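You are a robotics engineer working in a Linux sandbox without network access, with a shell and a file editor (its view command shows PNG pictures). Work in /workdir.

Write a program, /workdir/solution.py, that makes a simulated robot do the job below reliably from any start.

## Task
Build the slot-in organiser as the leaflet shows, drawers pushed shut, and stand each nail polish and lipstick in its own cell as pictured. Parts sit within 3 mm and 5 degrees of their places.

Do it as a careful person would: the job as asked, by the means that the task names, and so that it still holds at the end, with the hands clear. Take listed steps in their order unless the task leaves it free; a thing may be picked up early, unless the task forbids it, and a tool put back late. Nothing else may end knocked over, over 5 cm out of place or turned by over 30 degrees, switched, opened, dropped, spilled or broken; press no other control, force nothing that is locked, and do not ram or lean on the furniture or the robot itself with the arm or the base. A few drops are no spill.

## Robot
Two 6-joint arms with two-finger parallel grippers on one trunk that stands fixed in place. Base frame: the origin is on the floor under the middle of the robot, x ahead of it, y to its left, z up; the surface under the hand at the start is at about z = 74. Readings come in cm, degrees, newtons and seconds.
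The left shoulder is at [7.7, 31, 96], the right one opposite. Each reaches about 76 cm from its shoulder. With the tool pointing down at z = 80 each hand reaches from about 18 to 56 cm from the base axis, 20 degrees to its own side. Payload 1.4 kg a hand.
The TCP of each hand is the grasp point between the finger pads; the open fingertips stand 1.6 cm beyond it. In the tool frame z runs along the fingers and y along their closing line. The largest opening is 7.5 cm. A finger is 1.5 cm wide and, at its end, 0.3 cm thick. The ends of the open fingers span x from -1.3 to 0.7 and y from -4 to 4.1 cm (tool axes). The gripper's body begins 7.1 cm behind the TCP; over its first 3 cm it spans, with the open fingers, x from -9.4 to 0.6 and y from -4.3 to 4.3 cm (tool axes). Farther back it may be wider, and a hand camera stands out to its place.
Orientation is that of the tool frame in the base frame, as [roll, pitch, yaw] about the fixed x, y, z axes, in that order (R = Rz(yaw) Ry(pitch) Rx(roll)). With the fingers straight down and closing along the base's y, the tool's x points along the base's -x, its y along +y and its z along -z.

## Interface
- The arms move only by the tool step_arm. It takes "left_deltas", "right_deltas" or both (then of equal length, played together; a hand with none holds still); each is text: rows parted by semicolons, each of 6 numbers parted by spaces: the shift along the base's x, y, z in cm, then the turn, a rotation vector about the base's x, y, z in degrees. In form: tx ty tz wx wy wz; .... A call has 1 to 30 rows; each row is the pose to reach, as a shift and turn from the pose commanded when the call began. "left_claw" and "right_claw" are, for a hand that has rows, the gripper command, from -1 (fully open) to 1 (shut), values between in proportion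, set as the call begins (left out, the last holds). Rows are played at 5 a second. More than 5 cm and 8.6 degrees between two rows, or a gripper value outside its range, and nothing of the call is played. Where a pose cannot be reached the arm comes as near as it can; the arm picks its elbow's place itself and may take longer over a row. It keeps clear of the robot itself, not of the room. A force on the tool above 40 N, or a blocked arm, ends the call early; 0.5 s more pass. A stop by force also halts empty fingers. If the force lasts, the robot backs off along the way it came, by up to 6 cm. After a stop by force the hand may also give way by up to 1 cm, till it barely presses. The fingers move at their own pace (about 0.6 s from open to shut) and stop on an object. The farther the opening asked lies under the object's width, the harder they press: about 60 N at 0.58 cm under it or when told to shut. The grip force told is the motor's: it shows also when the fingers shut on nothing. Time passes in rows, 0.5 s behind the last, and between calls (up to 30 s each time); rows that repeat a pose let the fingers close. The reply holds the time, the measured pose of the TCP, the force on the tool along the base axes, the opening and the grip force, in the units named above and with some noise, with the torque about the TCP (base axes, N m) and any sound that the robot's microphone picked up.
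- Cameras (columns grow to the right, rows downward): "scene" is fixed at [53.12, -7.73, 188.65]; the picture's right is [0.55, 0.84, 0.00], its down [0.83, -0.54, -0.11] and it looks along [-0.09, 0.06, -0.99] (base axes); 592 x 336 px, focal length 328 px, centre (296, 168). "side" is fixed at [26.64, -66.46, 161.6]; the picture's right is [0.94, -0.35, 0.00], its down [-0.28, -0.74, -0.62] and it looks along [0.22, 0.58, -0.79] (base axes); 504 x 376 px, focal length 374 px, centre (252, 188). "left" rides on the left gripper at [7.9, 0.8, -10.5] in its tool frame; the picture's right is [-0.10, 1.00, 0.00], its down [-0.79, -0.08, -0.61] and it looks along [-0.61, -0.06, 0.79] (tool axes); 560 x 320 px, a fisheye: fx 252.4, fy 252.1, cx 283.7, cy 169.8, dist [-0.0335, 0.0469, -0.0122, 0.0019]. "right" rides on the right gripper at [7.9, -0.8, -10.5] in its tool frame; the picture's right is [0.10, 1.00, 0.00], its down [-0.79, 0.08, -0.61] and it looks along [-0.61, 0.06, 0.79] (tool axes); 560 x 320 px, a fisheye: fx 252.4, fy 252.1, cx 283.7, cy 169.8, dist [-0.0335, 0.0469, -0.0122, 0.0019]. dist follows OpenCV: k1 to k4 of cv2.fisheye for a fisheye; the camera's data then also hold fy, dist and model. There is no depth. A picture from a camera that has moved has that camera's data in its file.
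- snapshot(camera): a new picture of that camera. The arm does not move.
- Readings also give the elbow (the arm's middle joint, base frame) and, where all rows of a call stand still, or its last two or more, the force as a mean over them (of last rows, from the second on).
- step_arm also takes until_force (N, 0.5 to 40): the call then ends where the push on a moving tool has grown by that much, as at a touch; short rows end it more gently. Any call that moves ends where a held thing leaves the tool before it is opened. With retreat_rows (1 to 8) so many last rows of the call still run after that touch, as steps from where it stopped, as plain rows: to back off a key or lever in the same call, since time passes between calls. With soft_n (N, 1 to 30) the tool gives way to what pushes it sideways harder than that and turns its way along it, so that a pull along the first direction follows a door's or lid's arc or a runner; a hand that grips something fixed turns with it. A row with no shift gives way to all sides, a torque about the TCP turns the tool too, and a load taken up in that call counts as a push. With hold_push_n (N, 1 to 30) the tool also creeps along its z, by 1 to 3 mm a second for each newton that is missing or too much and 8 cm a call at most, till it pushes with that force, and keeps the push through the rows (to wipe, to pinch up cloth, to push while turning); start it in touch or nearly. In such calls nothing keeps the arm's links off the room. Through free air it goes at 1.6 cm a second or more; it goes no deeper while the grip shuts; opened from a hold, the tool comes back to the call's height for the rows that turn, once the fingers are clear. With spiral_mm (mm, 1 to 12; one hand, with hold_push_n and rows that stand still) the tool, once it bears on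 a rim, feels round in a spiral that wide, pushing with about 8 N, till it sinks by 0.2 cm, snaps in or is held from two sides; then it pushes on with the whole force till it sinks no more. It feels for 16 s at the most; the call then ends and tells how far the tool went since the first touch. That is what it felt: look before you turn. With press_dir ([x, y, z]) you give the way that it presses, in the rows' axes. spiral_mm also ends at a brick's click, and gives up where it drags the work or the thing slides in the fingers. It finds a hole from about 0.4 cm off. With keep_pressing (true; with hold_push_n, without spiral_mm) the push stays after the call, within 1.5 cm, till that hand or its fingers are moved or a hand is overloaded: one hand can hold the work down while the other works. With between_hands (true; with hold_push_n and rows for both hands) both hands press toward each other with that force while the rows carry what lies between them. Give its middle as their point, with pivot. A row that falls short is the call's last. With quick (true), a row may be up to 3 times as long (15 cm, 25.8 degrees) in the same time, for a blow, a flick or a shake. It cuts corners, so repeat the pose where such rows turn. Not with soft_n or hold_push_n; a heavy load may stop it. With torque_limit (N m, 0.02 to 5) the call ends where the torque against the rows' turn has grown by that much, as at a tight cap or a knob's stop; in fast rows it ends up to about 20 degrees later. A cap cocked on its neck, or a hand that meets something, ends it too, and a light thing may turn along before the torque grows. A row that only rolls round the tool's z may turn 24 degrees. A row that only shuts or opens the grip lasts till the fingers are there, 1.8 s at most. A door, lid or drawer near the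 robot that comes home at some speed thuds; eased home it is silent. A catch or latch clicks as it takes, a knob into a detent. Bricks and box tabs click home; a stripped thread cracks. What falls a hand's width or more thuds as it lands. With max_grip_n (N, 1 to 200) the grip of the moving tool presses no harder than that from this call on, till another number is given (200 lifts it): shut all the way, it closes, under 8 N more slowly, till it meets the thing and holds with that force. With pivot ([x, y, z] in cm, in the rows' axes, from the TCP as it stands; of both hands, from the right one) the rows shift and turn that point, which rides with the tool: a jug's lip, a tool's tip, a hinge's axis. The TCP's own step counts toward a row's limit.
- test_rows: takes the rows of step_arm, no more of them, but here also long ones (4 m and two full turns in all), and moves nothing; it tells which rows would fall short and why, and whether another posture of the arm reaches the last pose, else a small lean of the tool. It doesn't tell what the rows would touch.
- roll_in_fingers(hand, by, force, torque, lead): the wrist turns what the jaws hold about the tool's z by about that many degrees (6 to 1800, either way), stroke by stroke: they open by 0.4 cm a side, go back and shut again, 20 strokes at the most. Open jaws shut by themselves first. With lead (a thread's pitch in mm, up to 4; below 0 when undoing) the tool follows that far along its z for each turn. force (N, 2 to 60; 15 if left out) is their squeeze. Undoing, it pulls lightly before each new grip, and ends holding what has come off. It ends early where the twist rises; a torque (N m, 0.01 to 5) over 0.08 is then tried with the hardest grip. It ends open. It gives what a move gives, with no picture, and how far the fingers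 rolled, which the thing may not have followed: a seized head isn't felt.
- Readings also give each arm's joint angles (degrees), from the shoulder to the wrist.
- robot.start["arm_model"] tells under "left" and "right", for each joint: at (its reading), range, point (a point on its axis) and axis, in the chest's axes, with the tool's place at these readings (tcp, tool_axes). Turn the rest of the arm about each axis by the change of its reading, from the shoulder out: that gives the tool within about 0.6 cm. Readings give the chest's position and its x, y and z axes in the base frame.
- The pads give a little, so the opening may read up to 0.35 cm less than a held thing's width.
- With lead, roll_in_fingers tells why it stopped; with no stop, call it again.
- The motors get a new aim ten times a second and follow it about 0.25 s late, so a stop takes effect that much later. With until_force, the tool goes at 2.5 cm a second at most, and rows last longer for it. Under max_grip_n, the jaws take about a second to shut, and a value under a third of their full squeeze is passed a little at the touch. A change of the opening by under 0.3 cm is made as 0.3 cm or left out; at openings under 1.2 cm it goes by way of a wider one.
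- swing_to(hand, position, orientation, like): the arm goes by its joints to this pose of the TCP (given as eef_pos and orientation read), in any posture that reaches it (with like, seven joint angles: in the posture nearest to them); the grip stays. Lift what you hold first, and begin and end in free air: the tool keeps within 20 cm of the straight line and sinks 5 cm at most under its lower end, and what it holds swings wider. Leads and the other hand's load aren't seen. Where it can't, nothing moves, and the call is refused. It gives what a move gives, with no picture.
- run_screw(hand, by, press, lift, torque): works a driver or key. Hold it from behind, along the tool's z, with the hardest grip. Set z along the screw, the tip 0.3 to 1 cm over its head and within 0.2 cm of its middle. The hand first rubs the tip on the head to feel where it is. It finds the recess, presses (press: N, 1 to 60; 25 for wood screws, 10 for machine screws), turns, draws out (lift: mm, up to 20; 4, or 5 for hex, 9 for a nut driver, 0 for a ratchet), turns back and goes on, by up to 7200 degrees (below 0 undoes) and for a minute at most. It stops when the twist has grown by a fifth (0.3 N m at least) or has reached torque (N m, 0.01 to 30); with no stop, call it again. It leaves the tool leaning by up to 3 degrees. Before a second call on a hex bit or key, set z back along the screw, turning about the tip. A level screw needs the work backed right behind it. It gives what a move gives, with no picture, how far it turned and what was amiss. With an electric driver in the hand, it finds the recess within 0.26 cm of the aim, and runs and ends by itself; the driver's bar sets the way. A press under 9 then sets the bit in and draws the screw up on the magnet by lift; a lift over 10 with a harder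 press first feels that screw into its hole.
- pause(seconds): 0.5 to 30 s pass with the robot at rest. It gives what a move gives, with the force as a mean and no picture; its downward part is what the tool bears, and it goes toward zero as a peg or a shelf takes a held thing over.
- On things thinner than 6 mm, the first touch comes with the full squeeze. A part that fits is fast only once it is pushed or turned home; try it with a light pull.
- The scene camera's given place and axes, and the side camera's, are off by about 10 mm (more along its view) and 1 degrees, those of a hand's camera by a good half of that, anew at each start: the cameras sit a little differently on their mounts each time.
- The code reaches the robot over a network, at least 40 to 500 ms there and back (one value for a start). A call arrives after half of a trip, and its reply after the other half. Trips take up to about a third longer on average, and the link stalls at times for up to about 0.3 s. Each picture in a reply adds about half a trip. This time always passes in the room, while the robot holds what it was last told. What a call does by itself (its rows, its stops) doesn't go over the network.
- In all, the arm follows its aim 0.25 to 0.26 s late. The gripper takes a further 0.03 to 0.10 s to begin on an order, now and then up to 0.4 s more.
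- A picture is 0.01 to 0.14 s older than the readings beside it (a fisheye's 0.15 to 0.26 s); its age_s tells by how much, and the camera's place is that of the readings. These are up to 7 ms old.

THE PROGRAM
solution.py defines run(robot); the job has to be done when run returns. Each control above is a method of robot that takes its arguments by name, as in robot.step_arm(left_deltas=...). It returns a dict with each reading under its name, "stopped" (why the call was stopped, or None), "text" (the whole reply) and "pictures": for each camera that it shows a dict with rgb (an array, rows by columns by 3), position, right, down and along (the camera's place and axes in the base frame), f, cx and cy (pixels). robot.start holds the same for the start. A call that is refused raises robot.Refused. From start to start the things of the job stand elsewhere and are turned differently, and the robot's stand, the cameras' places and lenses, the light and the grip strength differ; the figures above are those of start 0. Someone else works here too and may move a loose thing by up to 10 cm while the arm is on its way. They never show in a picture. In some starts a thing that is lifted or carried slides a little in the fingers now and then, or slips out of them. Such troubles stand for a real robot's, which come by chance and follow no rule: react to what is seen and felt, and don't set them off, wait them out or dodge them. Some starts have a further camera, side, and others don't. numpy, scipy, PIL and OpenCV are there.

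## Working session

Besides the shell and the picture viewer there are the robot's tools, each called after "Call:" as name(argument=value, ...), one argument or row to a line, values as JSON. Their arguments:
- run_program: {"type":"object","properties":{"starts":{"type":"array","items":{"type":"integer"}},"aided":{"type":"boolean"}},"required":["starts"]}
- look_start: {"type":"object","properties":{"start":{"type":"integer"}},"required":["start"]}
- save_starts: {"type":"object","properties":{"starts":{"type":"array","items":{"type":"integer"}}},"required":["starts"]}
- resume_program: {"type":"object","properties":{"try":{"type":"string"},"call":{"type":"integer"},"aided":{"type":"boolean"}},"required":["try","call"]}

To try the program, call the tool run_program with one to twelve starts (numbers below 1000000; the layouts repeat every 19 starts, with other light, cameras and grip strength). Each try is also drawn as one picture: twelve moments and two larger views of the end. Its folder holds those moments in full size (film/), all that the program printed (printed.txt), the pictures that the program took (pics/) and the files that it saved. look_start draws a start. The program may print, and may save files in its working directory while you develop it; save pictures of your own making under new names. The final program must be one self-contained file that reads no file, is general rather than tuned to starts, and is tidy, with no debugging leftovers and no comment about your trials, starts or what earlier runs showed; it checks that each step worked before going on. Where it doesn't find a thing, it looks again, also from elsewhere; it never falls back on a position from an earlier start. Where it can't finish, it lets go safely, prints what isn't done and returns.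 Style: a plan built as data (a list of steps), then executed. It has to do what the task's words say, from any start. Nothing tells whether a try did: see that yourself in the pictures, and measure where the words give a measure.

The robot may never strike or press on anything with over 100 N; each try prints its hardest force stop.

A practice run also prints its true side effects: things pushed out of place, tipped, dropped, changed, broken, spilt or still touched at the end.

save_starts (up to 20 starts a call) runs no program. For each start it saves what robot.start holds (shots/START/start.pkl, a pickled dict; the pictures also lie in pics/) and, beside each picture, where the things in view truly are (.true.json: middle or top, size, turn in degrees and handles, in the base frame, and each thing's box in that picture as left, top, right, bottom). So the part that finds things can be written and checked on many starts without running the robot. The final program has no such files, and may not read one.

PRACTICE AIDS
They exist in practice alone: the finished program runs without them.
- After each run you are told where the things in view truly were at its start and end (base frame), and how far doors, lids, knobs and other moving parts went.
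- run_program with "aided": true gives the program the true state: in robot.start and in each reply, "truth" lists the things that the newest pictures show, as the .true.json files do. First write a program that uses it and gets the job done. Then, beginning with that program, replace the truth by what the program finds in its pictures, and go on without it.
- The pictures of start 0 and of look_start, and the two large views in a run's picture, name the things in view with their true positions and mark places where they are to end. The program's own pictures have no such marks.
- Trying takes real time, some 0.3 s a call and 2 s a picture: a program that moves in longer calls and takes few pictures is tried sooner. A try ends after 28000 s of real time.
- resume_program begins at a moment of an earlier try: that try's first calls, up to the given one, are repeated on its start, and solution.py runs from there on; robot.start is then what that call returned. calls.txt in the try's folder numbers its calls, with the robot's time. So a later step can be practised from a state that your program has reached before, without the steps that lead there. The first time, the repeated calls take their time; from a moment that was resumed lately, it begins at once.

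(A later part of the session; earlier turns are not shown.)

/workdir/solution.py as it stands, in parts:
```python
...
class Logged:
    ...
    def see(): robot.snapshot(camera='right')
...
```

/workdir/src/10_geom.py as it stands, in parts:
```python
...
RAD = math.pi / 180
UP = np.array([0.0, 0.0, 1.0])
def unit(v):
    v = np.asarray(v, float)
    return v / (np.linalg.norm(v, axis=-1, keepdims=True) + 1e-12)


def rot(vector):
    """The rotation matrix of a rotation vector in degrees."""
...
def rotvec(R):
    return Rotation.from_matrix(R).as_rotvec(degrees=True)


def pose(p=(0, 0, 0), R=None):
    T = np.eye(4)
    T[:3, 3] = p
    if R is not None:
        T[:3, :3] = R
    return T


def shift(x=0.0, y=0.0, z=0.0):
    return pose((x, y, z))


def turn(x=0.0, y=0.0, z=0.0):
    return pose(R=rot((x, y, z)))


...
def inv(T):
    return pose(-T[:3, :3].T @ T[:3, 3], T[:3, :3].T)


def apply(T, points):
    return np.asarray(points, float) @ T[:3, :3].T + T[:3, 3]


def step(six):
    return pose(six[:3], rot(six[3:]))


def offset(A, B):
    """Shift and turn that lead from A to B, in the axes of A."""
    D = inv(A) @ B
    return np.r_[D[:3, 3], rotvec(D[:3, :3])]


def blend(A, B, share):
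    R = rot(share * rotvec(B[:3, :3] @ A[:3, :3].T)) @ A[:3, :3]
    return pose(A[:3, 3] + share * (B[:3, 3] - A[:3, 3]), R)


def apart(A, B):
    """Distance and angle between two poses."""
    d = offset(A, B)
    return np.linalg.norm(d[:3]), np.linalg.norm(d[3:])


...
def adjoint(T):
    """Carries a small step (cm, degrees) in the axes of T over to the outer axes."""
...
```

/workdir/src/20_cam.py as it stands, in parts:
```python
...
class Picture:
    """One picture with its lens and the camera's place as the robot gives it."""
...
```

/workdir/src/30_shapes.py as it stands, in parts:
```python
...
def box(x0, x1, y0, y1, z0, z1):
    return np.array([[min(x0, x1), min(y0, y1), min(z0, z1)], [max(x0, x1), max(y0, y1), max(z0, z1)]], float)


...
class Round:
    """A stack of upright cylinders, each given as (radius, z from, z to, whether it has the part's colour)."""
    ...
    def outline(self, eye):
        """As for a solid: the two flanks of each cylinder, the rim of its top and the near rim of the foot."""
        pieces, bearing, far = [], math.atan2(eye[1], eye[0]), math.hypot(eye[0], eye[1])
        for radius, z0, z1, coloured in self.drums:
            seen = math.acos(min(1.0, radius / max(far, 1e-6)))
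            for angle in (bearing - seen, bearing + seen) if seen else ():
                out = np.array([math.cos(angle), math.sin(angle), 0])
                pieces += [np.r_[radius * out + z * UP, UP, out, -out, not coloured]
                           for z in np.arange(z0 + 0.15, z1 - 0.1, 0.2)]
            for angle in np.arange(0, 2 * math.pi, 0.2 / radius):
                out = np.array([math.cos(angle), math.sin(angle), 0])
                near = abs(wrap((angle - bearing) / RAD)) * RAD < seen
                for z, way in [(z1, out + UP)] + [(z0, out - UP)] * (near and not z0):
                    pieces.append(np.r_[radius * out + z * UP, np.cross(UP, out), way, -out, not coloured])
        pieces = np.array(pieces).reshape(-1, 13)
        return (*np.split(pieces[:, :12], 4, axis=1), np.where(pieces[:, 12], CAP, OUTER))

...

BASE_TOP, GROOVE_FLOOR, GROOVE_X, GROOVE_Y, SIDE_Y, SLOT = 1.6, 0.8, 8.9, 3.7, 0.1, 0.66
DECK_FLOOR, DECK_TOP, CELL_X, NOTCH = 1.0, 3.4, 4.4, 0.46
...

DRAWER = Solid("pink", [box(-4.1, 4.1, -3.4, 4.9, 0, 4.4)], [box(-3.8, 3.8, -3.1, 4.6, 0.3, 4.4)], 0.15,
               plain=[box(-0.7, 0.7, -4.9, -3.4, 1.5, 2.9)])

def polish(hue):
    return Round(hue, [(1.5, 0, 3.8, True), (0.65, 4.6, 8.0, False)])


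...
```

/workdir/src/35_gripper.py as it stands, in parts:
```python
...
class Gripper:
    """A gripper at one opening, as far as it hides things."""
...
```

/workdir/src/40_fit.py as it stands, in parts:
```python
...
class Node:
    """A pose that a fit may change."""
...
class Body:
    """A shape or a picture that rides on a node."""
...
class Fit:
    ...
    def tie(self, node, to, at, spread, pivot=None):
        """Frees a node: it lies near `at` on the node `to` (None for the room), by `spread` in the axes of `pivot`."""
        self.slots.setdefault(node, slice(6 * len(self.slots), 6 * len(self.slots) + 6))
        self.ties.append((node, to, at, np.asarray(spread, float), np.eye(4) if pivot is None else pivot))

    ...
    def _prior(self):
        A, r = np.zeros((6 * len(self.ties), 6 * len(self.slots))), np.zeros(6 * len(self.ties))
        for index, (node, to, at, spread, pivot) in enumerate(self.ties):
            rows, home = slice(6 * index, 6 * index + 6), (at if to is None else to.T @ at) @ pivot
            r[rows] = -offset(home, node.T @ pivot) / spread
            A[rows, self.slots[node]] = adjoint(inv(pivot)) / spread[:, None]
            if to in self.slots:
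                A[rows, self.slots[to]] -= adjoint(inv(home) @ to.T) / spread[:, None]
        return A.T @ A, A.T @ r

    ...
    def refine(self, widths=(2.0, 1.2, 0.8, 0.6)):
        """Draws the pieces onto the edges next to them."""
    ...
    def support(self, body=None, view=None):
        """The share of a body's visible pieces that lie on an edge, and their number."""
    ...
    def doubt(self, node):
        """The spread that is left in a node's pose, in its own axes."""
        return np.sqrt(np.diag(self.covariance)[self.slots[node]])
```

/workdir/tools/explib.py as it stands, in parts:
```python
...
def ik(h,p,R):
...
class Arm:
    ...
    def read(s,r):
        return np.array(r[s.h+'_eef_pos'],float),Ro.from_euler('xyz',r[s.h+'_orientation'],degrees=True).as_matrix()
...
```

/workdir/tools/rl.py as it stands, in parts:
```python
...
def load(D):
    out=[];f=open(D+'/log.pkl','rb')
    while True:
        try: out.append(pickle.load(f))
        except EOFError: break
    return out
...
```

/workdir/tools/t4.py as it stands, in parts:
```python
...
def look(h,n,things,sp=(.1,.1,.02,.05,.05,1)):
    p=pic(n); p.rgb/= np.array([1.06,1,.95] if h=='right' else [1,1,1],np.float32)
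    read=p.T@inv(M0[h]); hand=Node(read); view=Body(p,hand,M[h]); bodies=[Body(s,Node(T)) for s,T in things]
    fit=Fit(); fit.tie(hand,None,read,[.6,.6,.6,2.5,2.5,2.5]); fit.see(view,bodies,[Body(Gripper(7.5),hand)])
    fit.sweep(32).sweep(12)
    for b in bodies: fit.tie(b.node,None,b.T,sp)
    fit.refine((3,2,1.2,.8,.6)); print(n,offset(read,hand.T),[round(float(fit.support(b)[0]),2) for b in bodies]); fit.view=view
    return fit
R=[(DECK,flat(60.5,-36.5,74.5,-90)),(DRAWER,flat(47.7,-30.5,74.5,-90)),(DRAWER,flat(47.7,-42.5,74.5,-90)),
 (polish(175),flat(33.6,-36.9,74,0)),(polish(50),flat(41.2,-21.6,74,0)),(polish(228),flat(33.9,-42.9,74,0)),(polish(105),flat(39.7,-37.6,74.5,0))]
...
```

View /workdir/v/a.png

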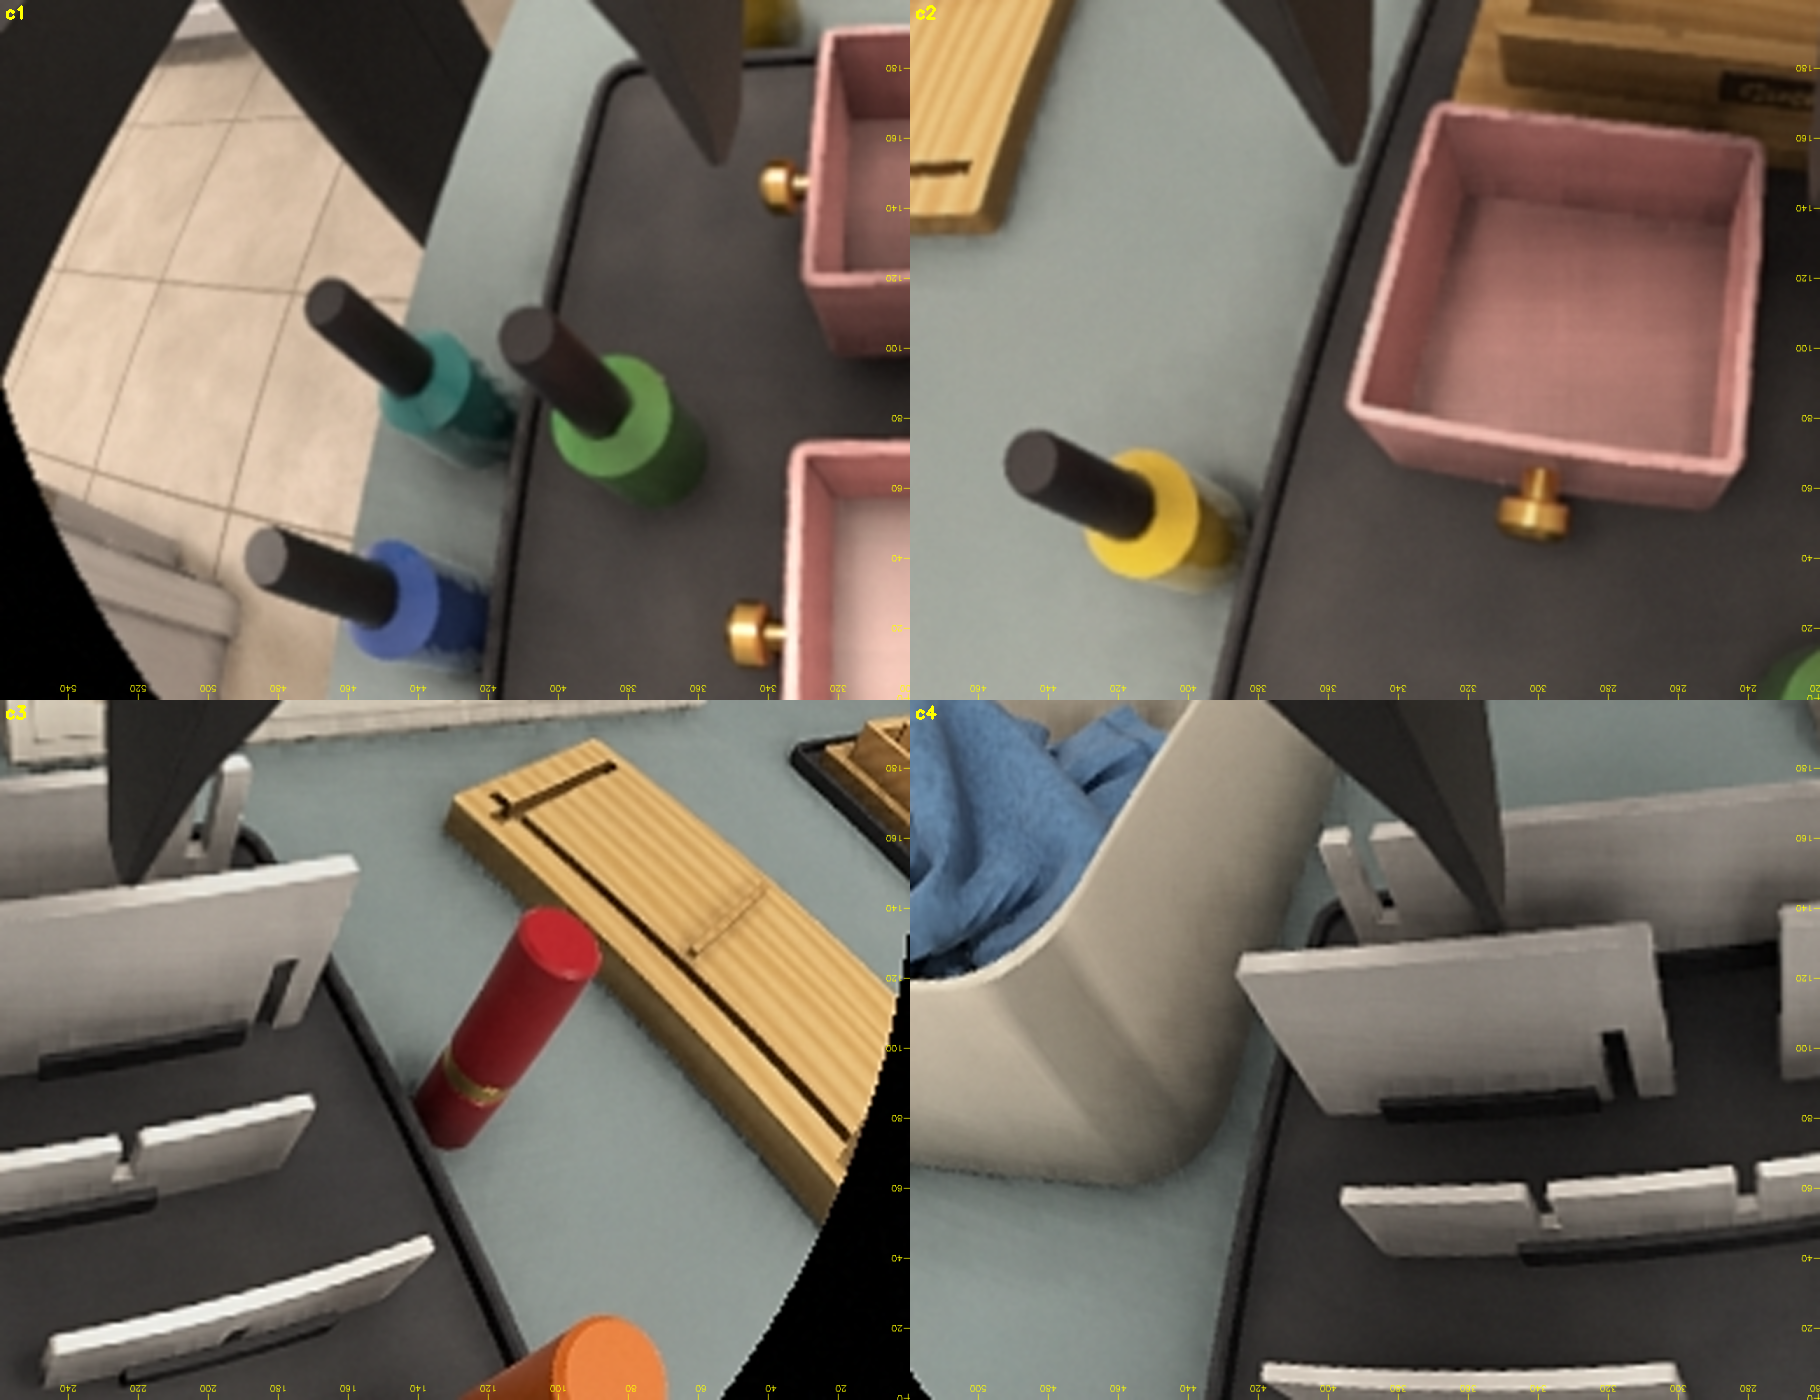

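```bash
cd /workdir; sed -i 's/\[(z0, out - UP)\] \* (near and not z0)/[(z0, out - UP)] * bool(near and not z0)/' src/30_shapes.py; time python3 tools/t4.py
```

```text
right (np.float64(0.9981206505442816), np.float64(353.3610077434858)) [ 0.249 -0.146  0.199] [-0.256 -0.371 -0.483]
left (np.float64(0.9987812183972734), np.float64(347.7966098814775)) [ 0.353 -0.167 -0.581] [-0.153 -0.206 -0.099]
deck0 [ 0.283  0.111  0.264 -0.898  1.563 -1.803] [0.96, 0.99, 0.0, 0.0, 0.0, 0.0, 0.0]
deck1 [-0.051  0.016  0.349 -2.001 -0.864 -1.933] [0.96, 0.65, 0.84, 0.0, 0.62, 0.0, 0.43]
deck2 [-0.092 -0.095  0.25  -1.9   -0.384 -2.078] [0.96, 0.78, 0.88, 0.0, 0.58, 0.0, 0.0]
draw0 [-0.005  0.05  -0.06  -0.647  1.574 -2.299] [0.91, 0.92, 0.88, 0.0, 0.4, 0.0, 0.63]
draw1 [-0.291 -0.137 -0.058 -1.991 -0.729 -2.182] [0.88, 0.78, 0.81, 0.43, 0.35, 0.39, 0.61]
rack0 [ 0.317 -0.192  0.214 -0.463  2.023  1.257] [0.92, 1.0, 0.84, 0.0, 0.0, 0.0, 0.0, 0.88]
rack1 [ 0.124 -0.087  0.068 -0.37   2.137  1.274] [0.86, 0.82, 0.81, 0.79, 1.0, 0.79, 0.0, 0.77]
rack2 [-0.063 -0.001 -0.071 -0.526  1.766  1.177] [0.89, 0.82, 0.78, 0.75, 0.81, 0.81, 1.0, 0.86]
rack3 [-0.046 -0.121  0.133  1.572  1.152  1.092] [0.73, 1.0, 0.87, 0.72, 0.69, 0.65, 0.64, 0.76]
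rack4 [-0.272 -0.137  0.132  1.662  0.721  1.137] [0.71, 0.97, 0.95, 0.78, 0.69, 0.0, 0.59, 0.39]
rack5 [ 0.089 -0.126  0.086  1.41   1.084  1.157] [0.67, 1.0, 0.96, 0.75, 0.65, 0.63, 0.67, 0.86]
rack6 [-0.153  0.05   0.014  1.716  1.098  1.207] [0.74, 0.78, 0.54, 0.98, 0.89, 0.85, 0.67, 0.75]
rack7 [ 0.296 -0.359  0.269 -0.054  2.292  1.195] [0.86, 0.85, 0.67, 0.95, 0.0, 0.0, 0.0, 0.0]
base0 [-0.19   0.193  0.41   1.019  1.507 -0.602] [0.4]
base1 [ 0.581 -0.028  0.321 -1.712  0.624 -1.782] [0.92]
base2 [ 0.606 -0.217  0.308 -1.52   0.779 -1.552] [0.98]
base3 [ 0.38  -0.729 -0.456 -0.006  3.339 -2.078] [0.96]
x8.57>8.573(0.01)  x9.23>9.210(0.01)  x10.13>10.092(0.04)  x10.70>10.700(0.00)  y-5.80>-5.800(0.00)  y-4.83>-4.810(0.03)  y3.37>3.392(0.01)  y4.03>4.001(0.01)  y5.03>5.024(0.04)  y5.80>5.800(0.00)  z0.00>0.252(0.18)  z1.60>1.621(0.17)
x0.23>0.225(0.01)  x4.17>4.177(0.02)  x4.63>4.624(0.02)  x8.60>8.579(0.01)  x8.90>8.876(0.05)  x9.40>9.421(0.02)  x10.70>10.700(0.00)  y0.23>0.216(0.02)  y3.90>3.878(0.01)  y4.20>4.172(0.02)  y4.70>4.697(0.01)  y5.80>5.800(0.00)  z0.00>0.104(0.08)  z1.00>1.031(0.02)  z3.40>3.400(0.00)
x3.80>3.798(0.01)  x4.10>4.100(0.00)  y-3.40>-3.321(0.02)  y-3.10>-3.020(0.02)  y4.60>4.597(0.01)  y4.90>4.900(0.00)  z0.00>0.167(0.07)  z4.40>4.400(0.00)
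x8.57>8.548(0.03)  x9.23>9.214(0.03)  x10.10>10.082(0.03)  y0.30>0.307(0.00)  z0.00>0.189(0.08)  z3.00>2.968(0.04)  z6.00>6.000(0.00)
x-4.90>-4.900(0.00)  x3.27>3.259(0.03)  x3.93>3.934(0.03)  x4.90>4.888(0.02)  y0.30>0.307(0.00)  z0.00>0.065(0.05)  z3.00>3.054(0.05)  z6.00>6.000(0.00)
x0.23>0.234(0.03)  x4.17>4.173(0.03)  x4.63>4.630(0.03)  x8.85>8.885(0.03)  y0.20>0.203(0.00)  z0.00>0.067(0.06)  z1.50>1.430(0.08)  z3.00>3.000(0.00)
x0.23>0.233(0.06)  x4.15>4.158(0.02)  y0.20>0.202(0.00)  z0.00>0.134(0.06)  z1.50>1.556(0.11)  z3.00>3.000(0.00)
real	0m6.494s
user	0m11.580s
sys	0m0.247s
```

View /workdir/v/a.png

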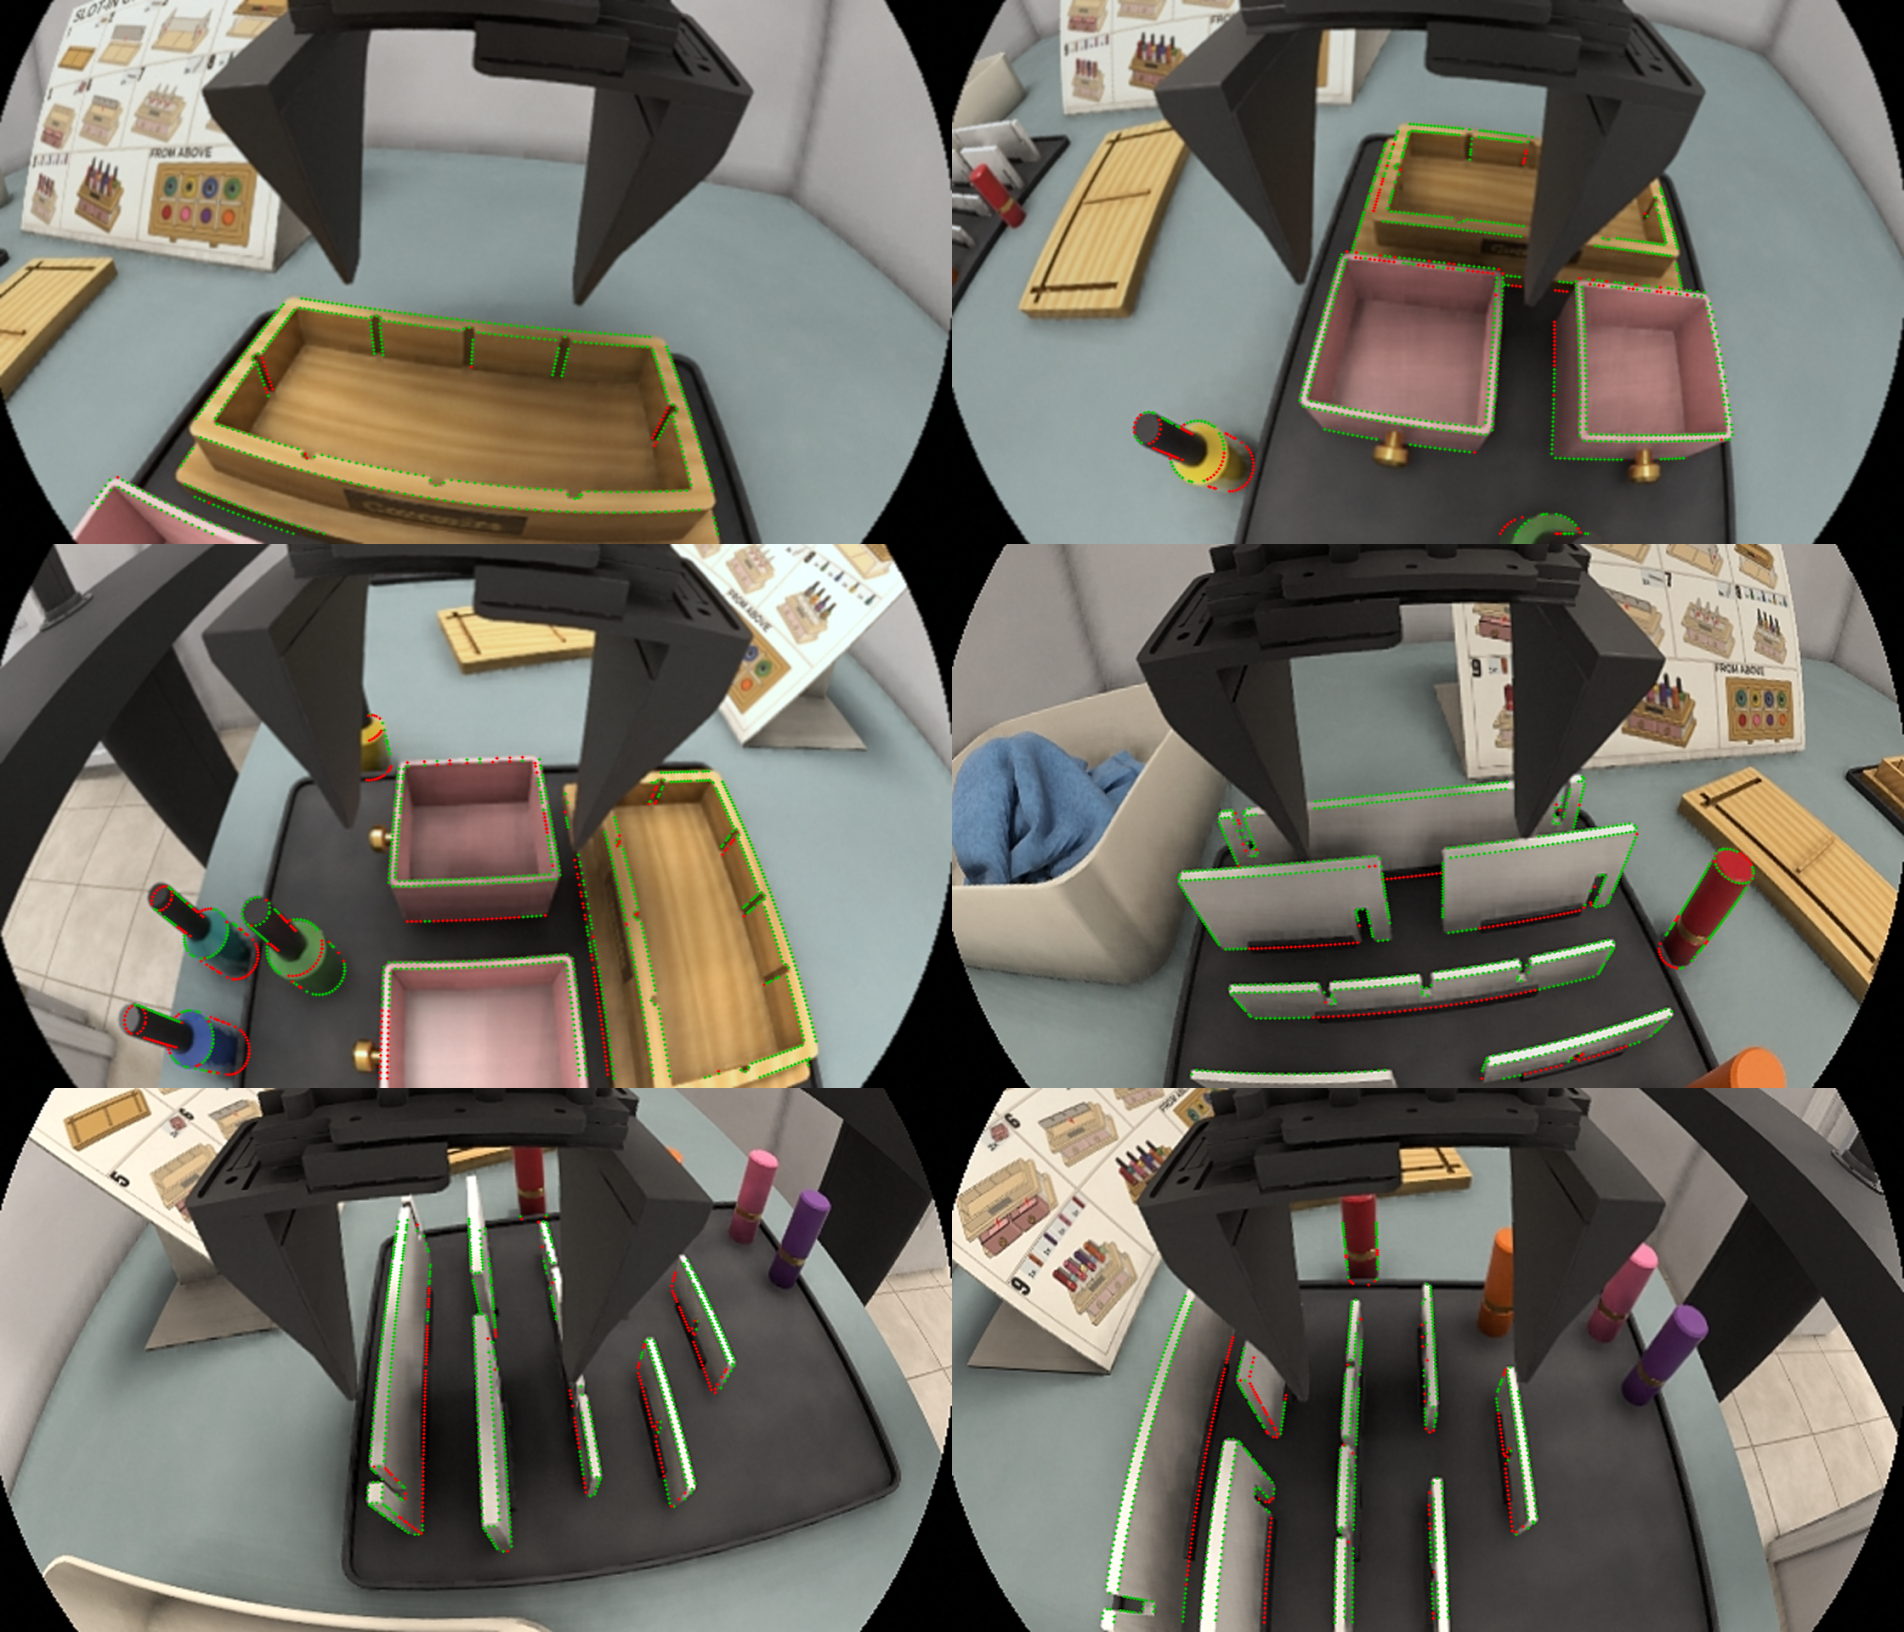

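```bash
cd /workdir; cat > tools/t5.py <<'E'
src=open('tools/t4.py').read(); exec(src[:src.index("A=[look")])
import io,contextlib
A=[look('right',n,R[:3]) for n in ('deck1','deck2','draw0','draw1')]
def ev(rs,zs,rc,zc):
    tot=0;n=0
    for f in A:
        for hue,(s,T) in zip((175,50,228,105),R[3:]):
            b=Body(Round(hue,[(rs,0.01,zs,True),(rc,zc,8,False)]),Node(T)); g=Fit(); g.tie(b.node,None,T,[.2,.2,.05,.1,.1,.1]); g.see(f.view,[b],[Body(Gripper(7.5),f.view.node)]); g.refine((2,1))
            s,c=g.support(); tot+=s*c; n+=c
    return tot/n
for zs in (3.8,4.0,4.2,4.4,4.6): print(zs,[round(float(ev(rs,zs,.75,5.)),3) for rs in (1.4,1.45,1.5,1.55)])
for rc in (.65,.7,.75,.8,.85): print(rc,[round(float(ev(1.5,4.2,rc,zc)),3) for zc in (4.6,5,5.4)])
E
time python3 tools/t5.py
```

```text
right (np.float64(0.9981206505442816), np.float64(353.3610077434858)) [ 0.249 -0.146  0.199] [-0.256 -0.371 -0.483]
left (np.float64(0.9987812183972734), np.float64(347.7966098814775)) [ 0.353 -0.167 -0.581] [-0.153 -0.206 -0.099]
deck1 [-0.053  0.019  0.348 -1.998 -0.865 -2.049] [0.96, 0.65, 0.84]
deck2 [-0.108 -0.068  0.243 -1.946 -0.427 -2.233] [0.96, 0.78, 0.88]
draw0 [ 0.011  0.075 -0.049 -0.604  1.542 -2.292] [0.91, 0.91, 0.87]
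draw1 [-0.277 -0.11  -0.054 -1.96  -0.646 -2.444] [0.88, 0.8, 0.81]
3.8 [0.608, 0.693, 0.723, 0.701]
4.0 [0.601, 0.625, 0.664, 0.633]
4.2 [0.575, 0.567, 0.54, 0.511]
4.4 [0.569, 0.55, 0.54, 0.504]
4.6 [0.564, 0.568, 0.532, 0.49]
0.65 [0.484, 0.49, 0.495]
0.7 [0.542, 0.536, 0.519]
0.75 [0.553, 0.54, 0.516]
0.8 [0.519, 0.503, 0.478]
0.85 [0.438, 0.424, 0.414]
real	0m7.141s
user	0m8.113s
sys	0m0.127s
```

```bash
cd /workdir; python3 - <<'E'
s=open('src/30_shapes.py').read()
s=s.replace("(0.65, 4.6, 8.0, False)","(0.74, 4.5, 8.0, False)")
s=s.replace('''[box(-4.1, 4.1, -3.4, 4.9, 0, 4.4)], [box(-3.8, 3.8, -3.1, 4.6, 0.3, 4.4)], 0.15,
               plain=[box(-0.7, 0.7, -4.9, -3.4, 1.5, 2.9)])''','''[box(-4.1, 4.1, -3.32, 4.9, 0, 4.4)], [box(-3.8, 3.8, -3.02, 4.6, 0.3, 4.4)], 0.15,
               plain=[box(-0.7, 0.7, -4.9, -3.32, 1.5, 2.9)])''')
s=s.replace("1.6, 0.8, 8.9, 3.7, 0.1, 0.66","1.6, 0.8, 8.9, 3.7, 0.1, 0.65")
open('src/30_shapes.py','w').write(s)
s=open('src/40_fit.py').read()
s=s.replace('''        self.ties.append((node, to, at, np.asarray(spread, float), np.eye(4) if pivot is None else pivot))''','''        root = np.diag(spread) if np.ndim(spread) == 1 else np.linalg.cholesky(spread)
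        self.ties.append((node, to, at, np.linalg.inv(root), np.eye(4) if pivot is None else pivot))''')
s=s.replace('''"""Frees a node: it lies near `at` on the node `to` (None for the room), by `spread` in the axes of `pivot`."""''','''"""Frees a node: it lies near `at` on the node `to` (None for the room). The spread is six deviations or
        a covariance, in the node's axes moved by `pivot`."""''')
s=s.replace("for index, (node, to, at, spread, pivot) in","for index, (node, to, at, stiffness, pivot) in")
s=s.replace("r[rows] = -offset(home, node.T @ pivot) / spread","r[rows] = -stiffness @ offset(home, node.T @ pivot)")
s=s.replace("= adjoint(inv(pivot)) / spread[:, None]","= stiffness @ adjoint(inv(pivot))")
s=s.replace("-= adjoint(inv(home) @ to.T) / spread[:, None]","-= stiffness @ adjoint(inv(home) @ to.T)")
s=s.replace('''        """The spread that is left in a node's pose, in its own axes."""
        return np.sqrt(np.diag(self.covariance)[self.slots[node]])''','''        """The covariance that is left in a node's pose, in its own axes."""
        return self.covariance[self.slots[node], self.slots[node]]''')
open('src/40_fit.py','w').write(s)
s=open('src/10_geom.py').read()
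s=s.replace('''def apply(T, points):
    return np.asarray(points, float) @ T[:3, :3].T + T[:3, 3]
''','''def apply(T, points):
    return np.asarray(points, float) @ T[:3, :3].T + T[:3, 3]


def about(point, vector):
    """The turn by a rotation vector about a point."""
    return pose(point, rot(vector)) @ pose(-np.asarray(point, float))


def rotated(covariance, R):
    both = np.kron(np.eye(2), R)
    return both @ covariance @ both.T
''')
open('src/10_geom.py','w').write(s)
E
cat > src/50_arm.py <<'E'


# ----------------------------------------------------------------------------------------------
# The arms
# ----------------------------------------------------------------------------------------------

DOWN = turn(y=180)
LIMITS = np.array([[-148, 173], [-88, 118], [2, 175], [-88, 88], [2, 178], [-118, 118]], float)
UPPER_ARM, FOREARM, ELBOW_SET = 26.4, math.hypot(24.5, 6), math.degrees(math.atan2(6, 24.5))
WRIST = np.array([-4.4, 0, -16.63])


def hand_balls(opening):
    """Balls (x, y, z, radius) that fill the fingers, the gripper and its camera, in the tool's axes."""
    x0, x1, thick, z = np.array(FINGER)[::-1].T
    balls = []
    for at in (1.4, 0.9, 0.4, -0.3, -1.1, -2.1, -3.3, -4.7, -6.2):
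        radius, low, high = np.interp(at, z, thick) / 2, np.interp(at, z, x0), np.interp(at, z, x1)
        across = np.linspace(low + radius, high - radius, max(3, round((high - low) / (2.2 * radius + 0.3))))
        balls += [(x, side * (opening / 2 + radius), at, radius) for x in across for side in (-1, 1)]
    balls += [(x, y, -8.6, 1.7) for x in (-7.9, -5.6, -3.2, -0.9) for y in (-3.2, -1.1, 1.1, 3.2)]
    balls += [(-4.4, y, -12, 3.6) for y in (-1.5, 1.5)] + [(2, 0, -12.5, 2.4), (5, 0, -13, 2.4), (8.5, 0, -11.5, 2.9)]
    return np.array(balls)


class Arm:
    """One arm: its kinematics, its readings, and how far the hand truly lies from them."""

    def __init__(self, name, start):
        self.name, self.side = name, 1 if name == "right" else -1
        self.foot = np.array([6.0, -30.0 * self.side, 96.0])
        self.take(start)
        self.aim = self.read.copy()
        self.given_mount = inv(self.read) @ Picture(start["pictures"][name]).T
        self.mount = self.given_mount.copy()
        self.error = np.zeros(6)
        self.doubt = np.diag([0.5, 0.5, 0.5, 2.2, 2.2, 2.2]) ** 2
        self.seen_at = self.read.copy()
        self.holds = None

    def take(self, reply):
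        """Takes over the readings of a reply."""
        angles = reply[self.name + "_orientation"]
        self.read = pose(reply[self.name + "_eef_pos"], Rotation.from_euler("xyz", angles, degrees=True).as_matrix())
        self.opening = reply[self.name + "_grip_width"]
        self.squeeze = reply[self.name + "_gripper_force"]
        self.force = np.array(reply[self.name + "_wrist_force"], float)

    def solve(self, T):
        """Joint angles for one pose or many, and the slack to the limits of reach (about cm; below 0 if beyond)."""
        R = T[..., :3, :3]
        W = T[..., :3, 3] + R @ WRIST - self.foot
        phi = np.arctan2(W[..., 1], W[..., 0])
        c, s = np.cos(phi), np.sin(phi)
        out, across = c[..., None] * R[..., 0, :] + s[..., None] * R[..., 1, :], c[..., None] * R[..., 1, :]
        across = across - s[..., None] * R[..., 0, :]
        pitch = np.arctan2(-out[..., 2], -R[..., 2, 2])
        swing, roll = np.arcsin(np.clip(across[..., 2], -1, 1)), np.arctan2(-across[..., 0], across[..., 1])
        r, z = np.hypot(W[..., 0], W[..., 1]) - 2 + 7.4 * np.sin(pitch), W[..., 2] + 7.4 * np.cos(pitch)
        a, b, far = UPPER_ARM, FOREARM, np.hypot(r, z)
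        shoulder = np.arctan2(r, z) - np.arccos(np.clip((a * a + far * far - b * b) / (2 * a * far), -1, 1))
        elbow = np.arccos(np.clip((far * far - a * a - b * b) / (2 * a * b), -1, 1)) + ELBOW_SET * RAD
        q = np.stack([self.side * phi, shoulder, elbow, pitch - shoulder - elbow + math.pi,
                      math.pi / 2 - self.side * swing, -self.side * roll], -1) / RAD
        room = np.minimum(q - LIMITS[:, 0], LIMITS[:, 1] - q).min(-1)
        return q, np.minimum(a + b - far, room / 5)

    def slack(self, T):
        return self.solve(np.asarray(T))[1]

    def links(self, q):
        """The tool's pose for joint angles, and the places of shoulder, elbow, forearm's end and wrist."""
        plane, pitch = rot((0, 0, self.side * q[0])), q[1] + q[2] + q[3] - 180
        parts = [(0, (2, 0, 0)), (q[1], (0, 0, UPPER_ARM)), (q[1] + q[2] - 90, (24.5, 0, 6)), (pitch, (0, 0, -7.4))]
        points = self.foot + np.cumsum([plane @ rot((0, angle, 0)) @ part for angle, part in parts], 0)
        R = plane @ rot((0, pitch, 0)) @ rot((self.side * (90 - q[4]), 0, 0)) @ rot((0, 0, -self.side * q[5]))
        R = R @ DOWN[:3, :3]
        return pose(points[3] - R @ WRIST, R), points

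    def balls(self, T, opening):
        """Balls round the hand and the links of the arm, in the room."""
        hand, (shoulder, elbow, end, wrist) = hand_balls(opening), self.links(self.solve(T)[0])[1]
        links = np.vstack([np.linspace(shoulder, elbow, 5), np.linspace(elbow, end, 6)[1:], [wrist]])
        return np.vstack([np.c_[apply(T, hand[:, :3]), hand[:, 3]], np.c_[links, np.full(len(links), 4.6)]])

    def plane(self, T):
        """The turn of the plane that the arm works in at a pose."""
        W = apply(T, WRIST) - self.foot
        return rot((0, 0, math.atan2(W[1], W[0]) / RAD))

    def true(self, read):
        """The true pose for a reading."""
        plane = self.plane(read)
        return pose(read[:3, 3] + plane @ self.error[:3], rot(plane @ self.error[3:]) @ read[:3, :3])

    def reading(self, true):
        """The reading at which the hand has a true pose."""
        read = true
        for _ in range(3):
            plane = self.plane(read)
            read = pose(true[:3, 3] - plane @ self.error[:3], rot(-plane @ self.error[3:]) @ true[:3, :3])
        return read

    @property
    def T(self):
        return self.true(self.read)

    def spread(self):
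        """The covariance of the true pose, in the tool's axes; it grows with the way since the last look."""
        far, angle = apart(self.seen_at, self.read)
        shifted, turned = min(0.45, 0.06 + 0.015 * far + 0.005 * angle), min(1.1, 0.2 + 0.025 * far + 0.012 * angle)
        grown = self.doubt + np.diag([shifted] * 3 + [turned] * 3) ** 2
        return rotated(grown, self.read[:3, :3].T @ self.plane(self.read))

    def learn(self, true, covariance):
        """Takes over a true pose that was seen."""
        back = self.plane(self.read).T
        self.error = np.r_[back @ (true[:3, 3] - self.read[:3, 3]), back @ rotvec(true[:3, :3] @ self.read[:3, :3].T)]
        self.doubt, self.seen_at = rotated(covariance, back @ self.read[:3, :3]), self.read.copy()

    def outward(self, T, lean):
        """A pose leant about its TCP so that the fingers point away from the arm's foot."""
        way = unit((T[:3, 3] - self.foot) * (1, 1, 0))
        return about(T[:3, 3], lean * np.cross(way, UP)) @ T

    def swung(self, A, B):
        """Poses from A to B with the joints turning evenly."""
        a, b = self.solve(A)[0], self.solve(B)[0]
        count = max(1, math.ceil(apart(A, B)[0] / 3), math.ceil(np.abs(b - a).max() / 7))
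        return [self.links(a + (b - a) * (i + 1) / count)[0] for i in range(count - 1)] + [B]


def paced(start, poses, pace, turning):
    """One pose for each row along a list of poses: at most `pace` cm and `turning` degrees from row to row."""
    poses = [start] + list(poses)
    costs = [max(far / pace, angle / turning, 1e-6) for far, angle in map(apart, poses, poses[1:])]
    marks = np.r_[0, np.cumsum(costs)]
    count = max(1, math.ceil(marks[-1] - 1e-3))
    if count > 3:
        speeds = np.r_[0.3, 0.7, np.ones(count - 2), 0.7, 0.3]
    else:
        speeds = np.ones(count)
    rows = []
    for mark in np.cumsum(speeds) / speeds.sum() * marks[-1]:
        k = min(np.searchsorted(marks, mark), len(costs))
        rows.append(blend(poses[k - 1], poses[k], min(1.0, (mark - marks[k - 1]) / costs[k - 1])))
    return rows


class Body_:
    pass
E
sed -i '/^class Body_:/,$d' src/50_arm.py
cat > tools/t6.py <<'E'
from core import *
import explib
d=pickle.load(open('shots/0/start.pkl','rb'))
rng=np.random.default_rng(0)
for h in ('left','right'):
    a=Arm(h,d); print(a.solve(a.read),d[h+'_joint angles'],a.links(a.solve(a.read)[0])[1],d[h+'_elbow'])
    for i in range(4):
        q=np.array([10,30,80,40,90,0])+rng.normal(size=6)*20; T=a.links(q)[0]; print(a.solve(T)[0]-q,explib.ik(h,T[:3,3],T[:3,:3])-q)
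print(len(hand_balls(2)), a.outward(shift(50,-30,80)@DOWN,20)[:3,2])
# least out-of-plane lean for the back panel as a function of in-plane lean
a=Arm('left',d)
for x,y in ((58.7,11.5),(63.7,26.5),(68.7,16.5),(68.7,26.5),(71.2,30.9)):
  for yaw in (90,-90):
    out=[]
    for inpl in (-45,-30,-15,0,15,30,45):
        for o in range(0,50):
            T=shift(x,y,81.5)@turn(y=-o)@turn(x=inpl)@turn(z=yaw)@DOWN
            if a.slack(T)>1: break
        out.append(o)
    print(x,y,yaw,out)
E
python3 tools/t6.py
```

```text
(array([-31.07,   5.57, 103.41,  70.6 ,  90.69, -31.07]), np.float64(3.479698152202343)) [-31.1, 5.5, 0.0, 103.4, 70.6, 90.7, -31.1] [[  7.71  31.03  96.  ]
 [  9.91  32.36 122.28]
 [ 31.42  45.32 119.98]
 [ 31.47  45.35 112.58]] [9.9, 32.31, 122.28]
[ 0. -0.  0.  0.  0.  0.] [ 0. -0.  0. -0.  0.  0.]
[ 0.  0.  0. -0.  0. -0.] [ 0.  0.  0. -0.  0. -0.]
[ 0.  0. -0. -0.  0.  0.] [ 0.  0.  0. -0.  0.  0.]
[ 0.  0.  0. -0.  0.  0.] [ 0.  0.  0. -0.  0.  0.]
(array([28.04, 10.68, 90.04, 79.23, 89.69, 28.14]), np.float64(1.7542103841090466)) [28.0, 10.7, 0.0, 90.0, 79.3, 89.7, 28.1] [[  7.77 -29.06  96.  ]
 [ 12.08 -26.76 121.94]
 [ 34.31 -14.92 123.28]
 [ 34.32 -14.91 115.88]] [12.11, -26.68, 121.89]
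[ 0.  0.  0. -0.  0.  0.] [ 0.  0.  0. -0.  0. -0.]
[ 0. -0.  0. -0.  0.  0.] [ 0. -0.  0. -0.  0.  0.]
[-0. -0.  0. -0.  0.  0.] [-0.  0.  0. -0.  0.  0.]
[ 0.  0.  0. -0.  0.  0.] [ 0.  0. -0.  0.  0.  0.]
75 [ 0.34  0.   -0.94]
58.7 11.5 90 [0, 1, 4, 7, 13, 49, 49]
58.7 11.5 -90 [1, 5, 9, 15, 24, 40, 49]
63.7 26.5 90 [29, 20, 16, 15, 15, 18, 23]
63.7 26.5 -90 [17, 15, 14, 16, 20, 27, 41]
68.7 16.5 90 [40, 31, 28, 29, 32, 38, 49]
68.7 16.5 -90 [27, 27, 29, 35, 44, 49, 49]
68.7 26.5 90 [49, 36, 29, 27, 27, 30, 36]
68.7 26.5 -90 [31, 27, 26, 28, 33, 43, 49]
71.2 30.9 90 [49, 49, 38, 34, 32, 34, 39]
71.2 30.9 -90 [41, 35, 32, 33, 37, 47, 49]
```

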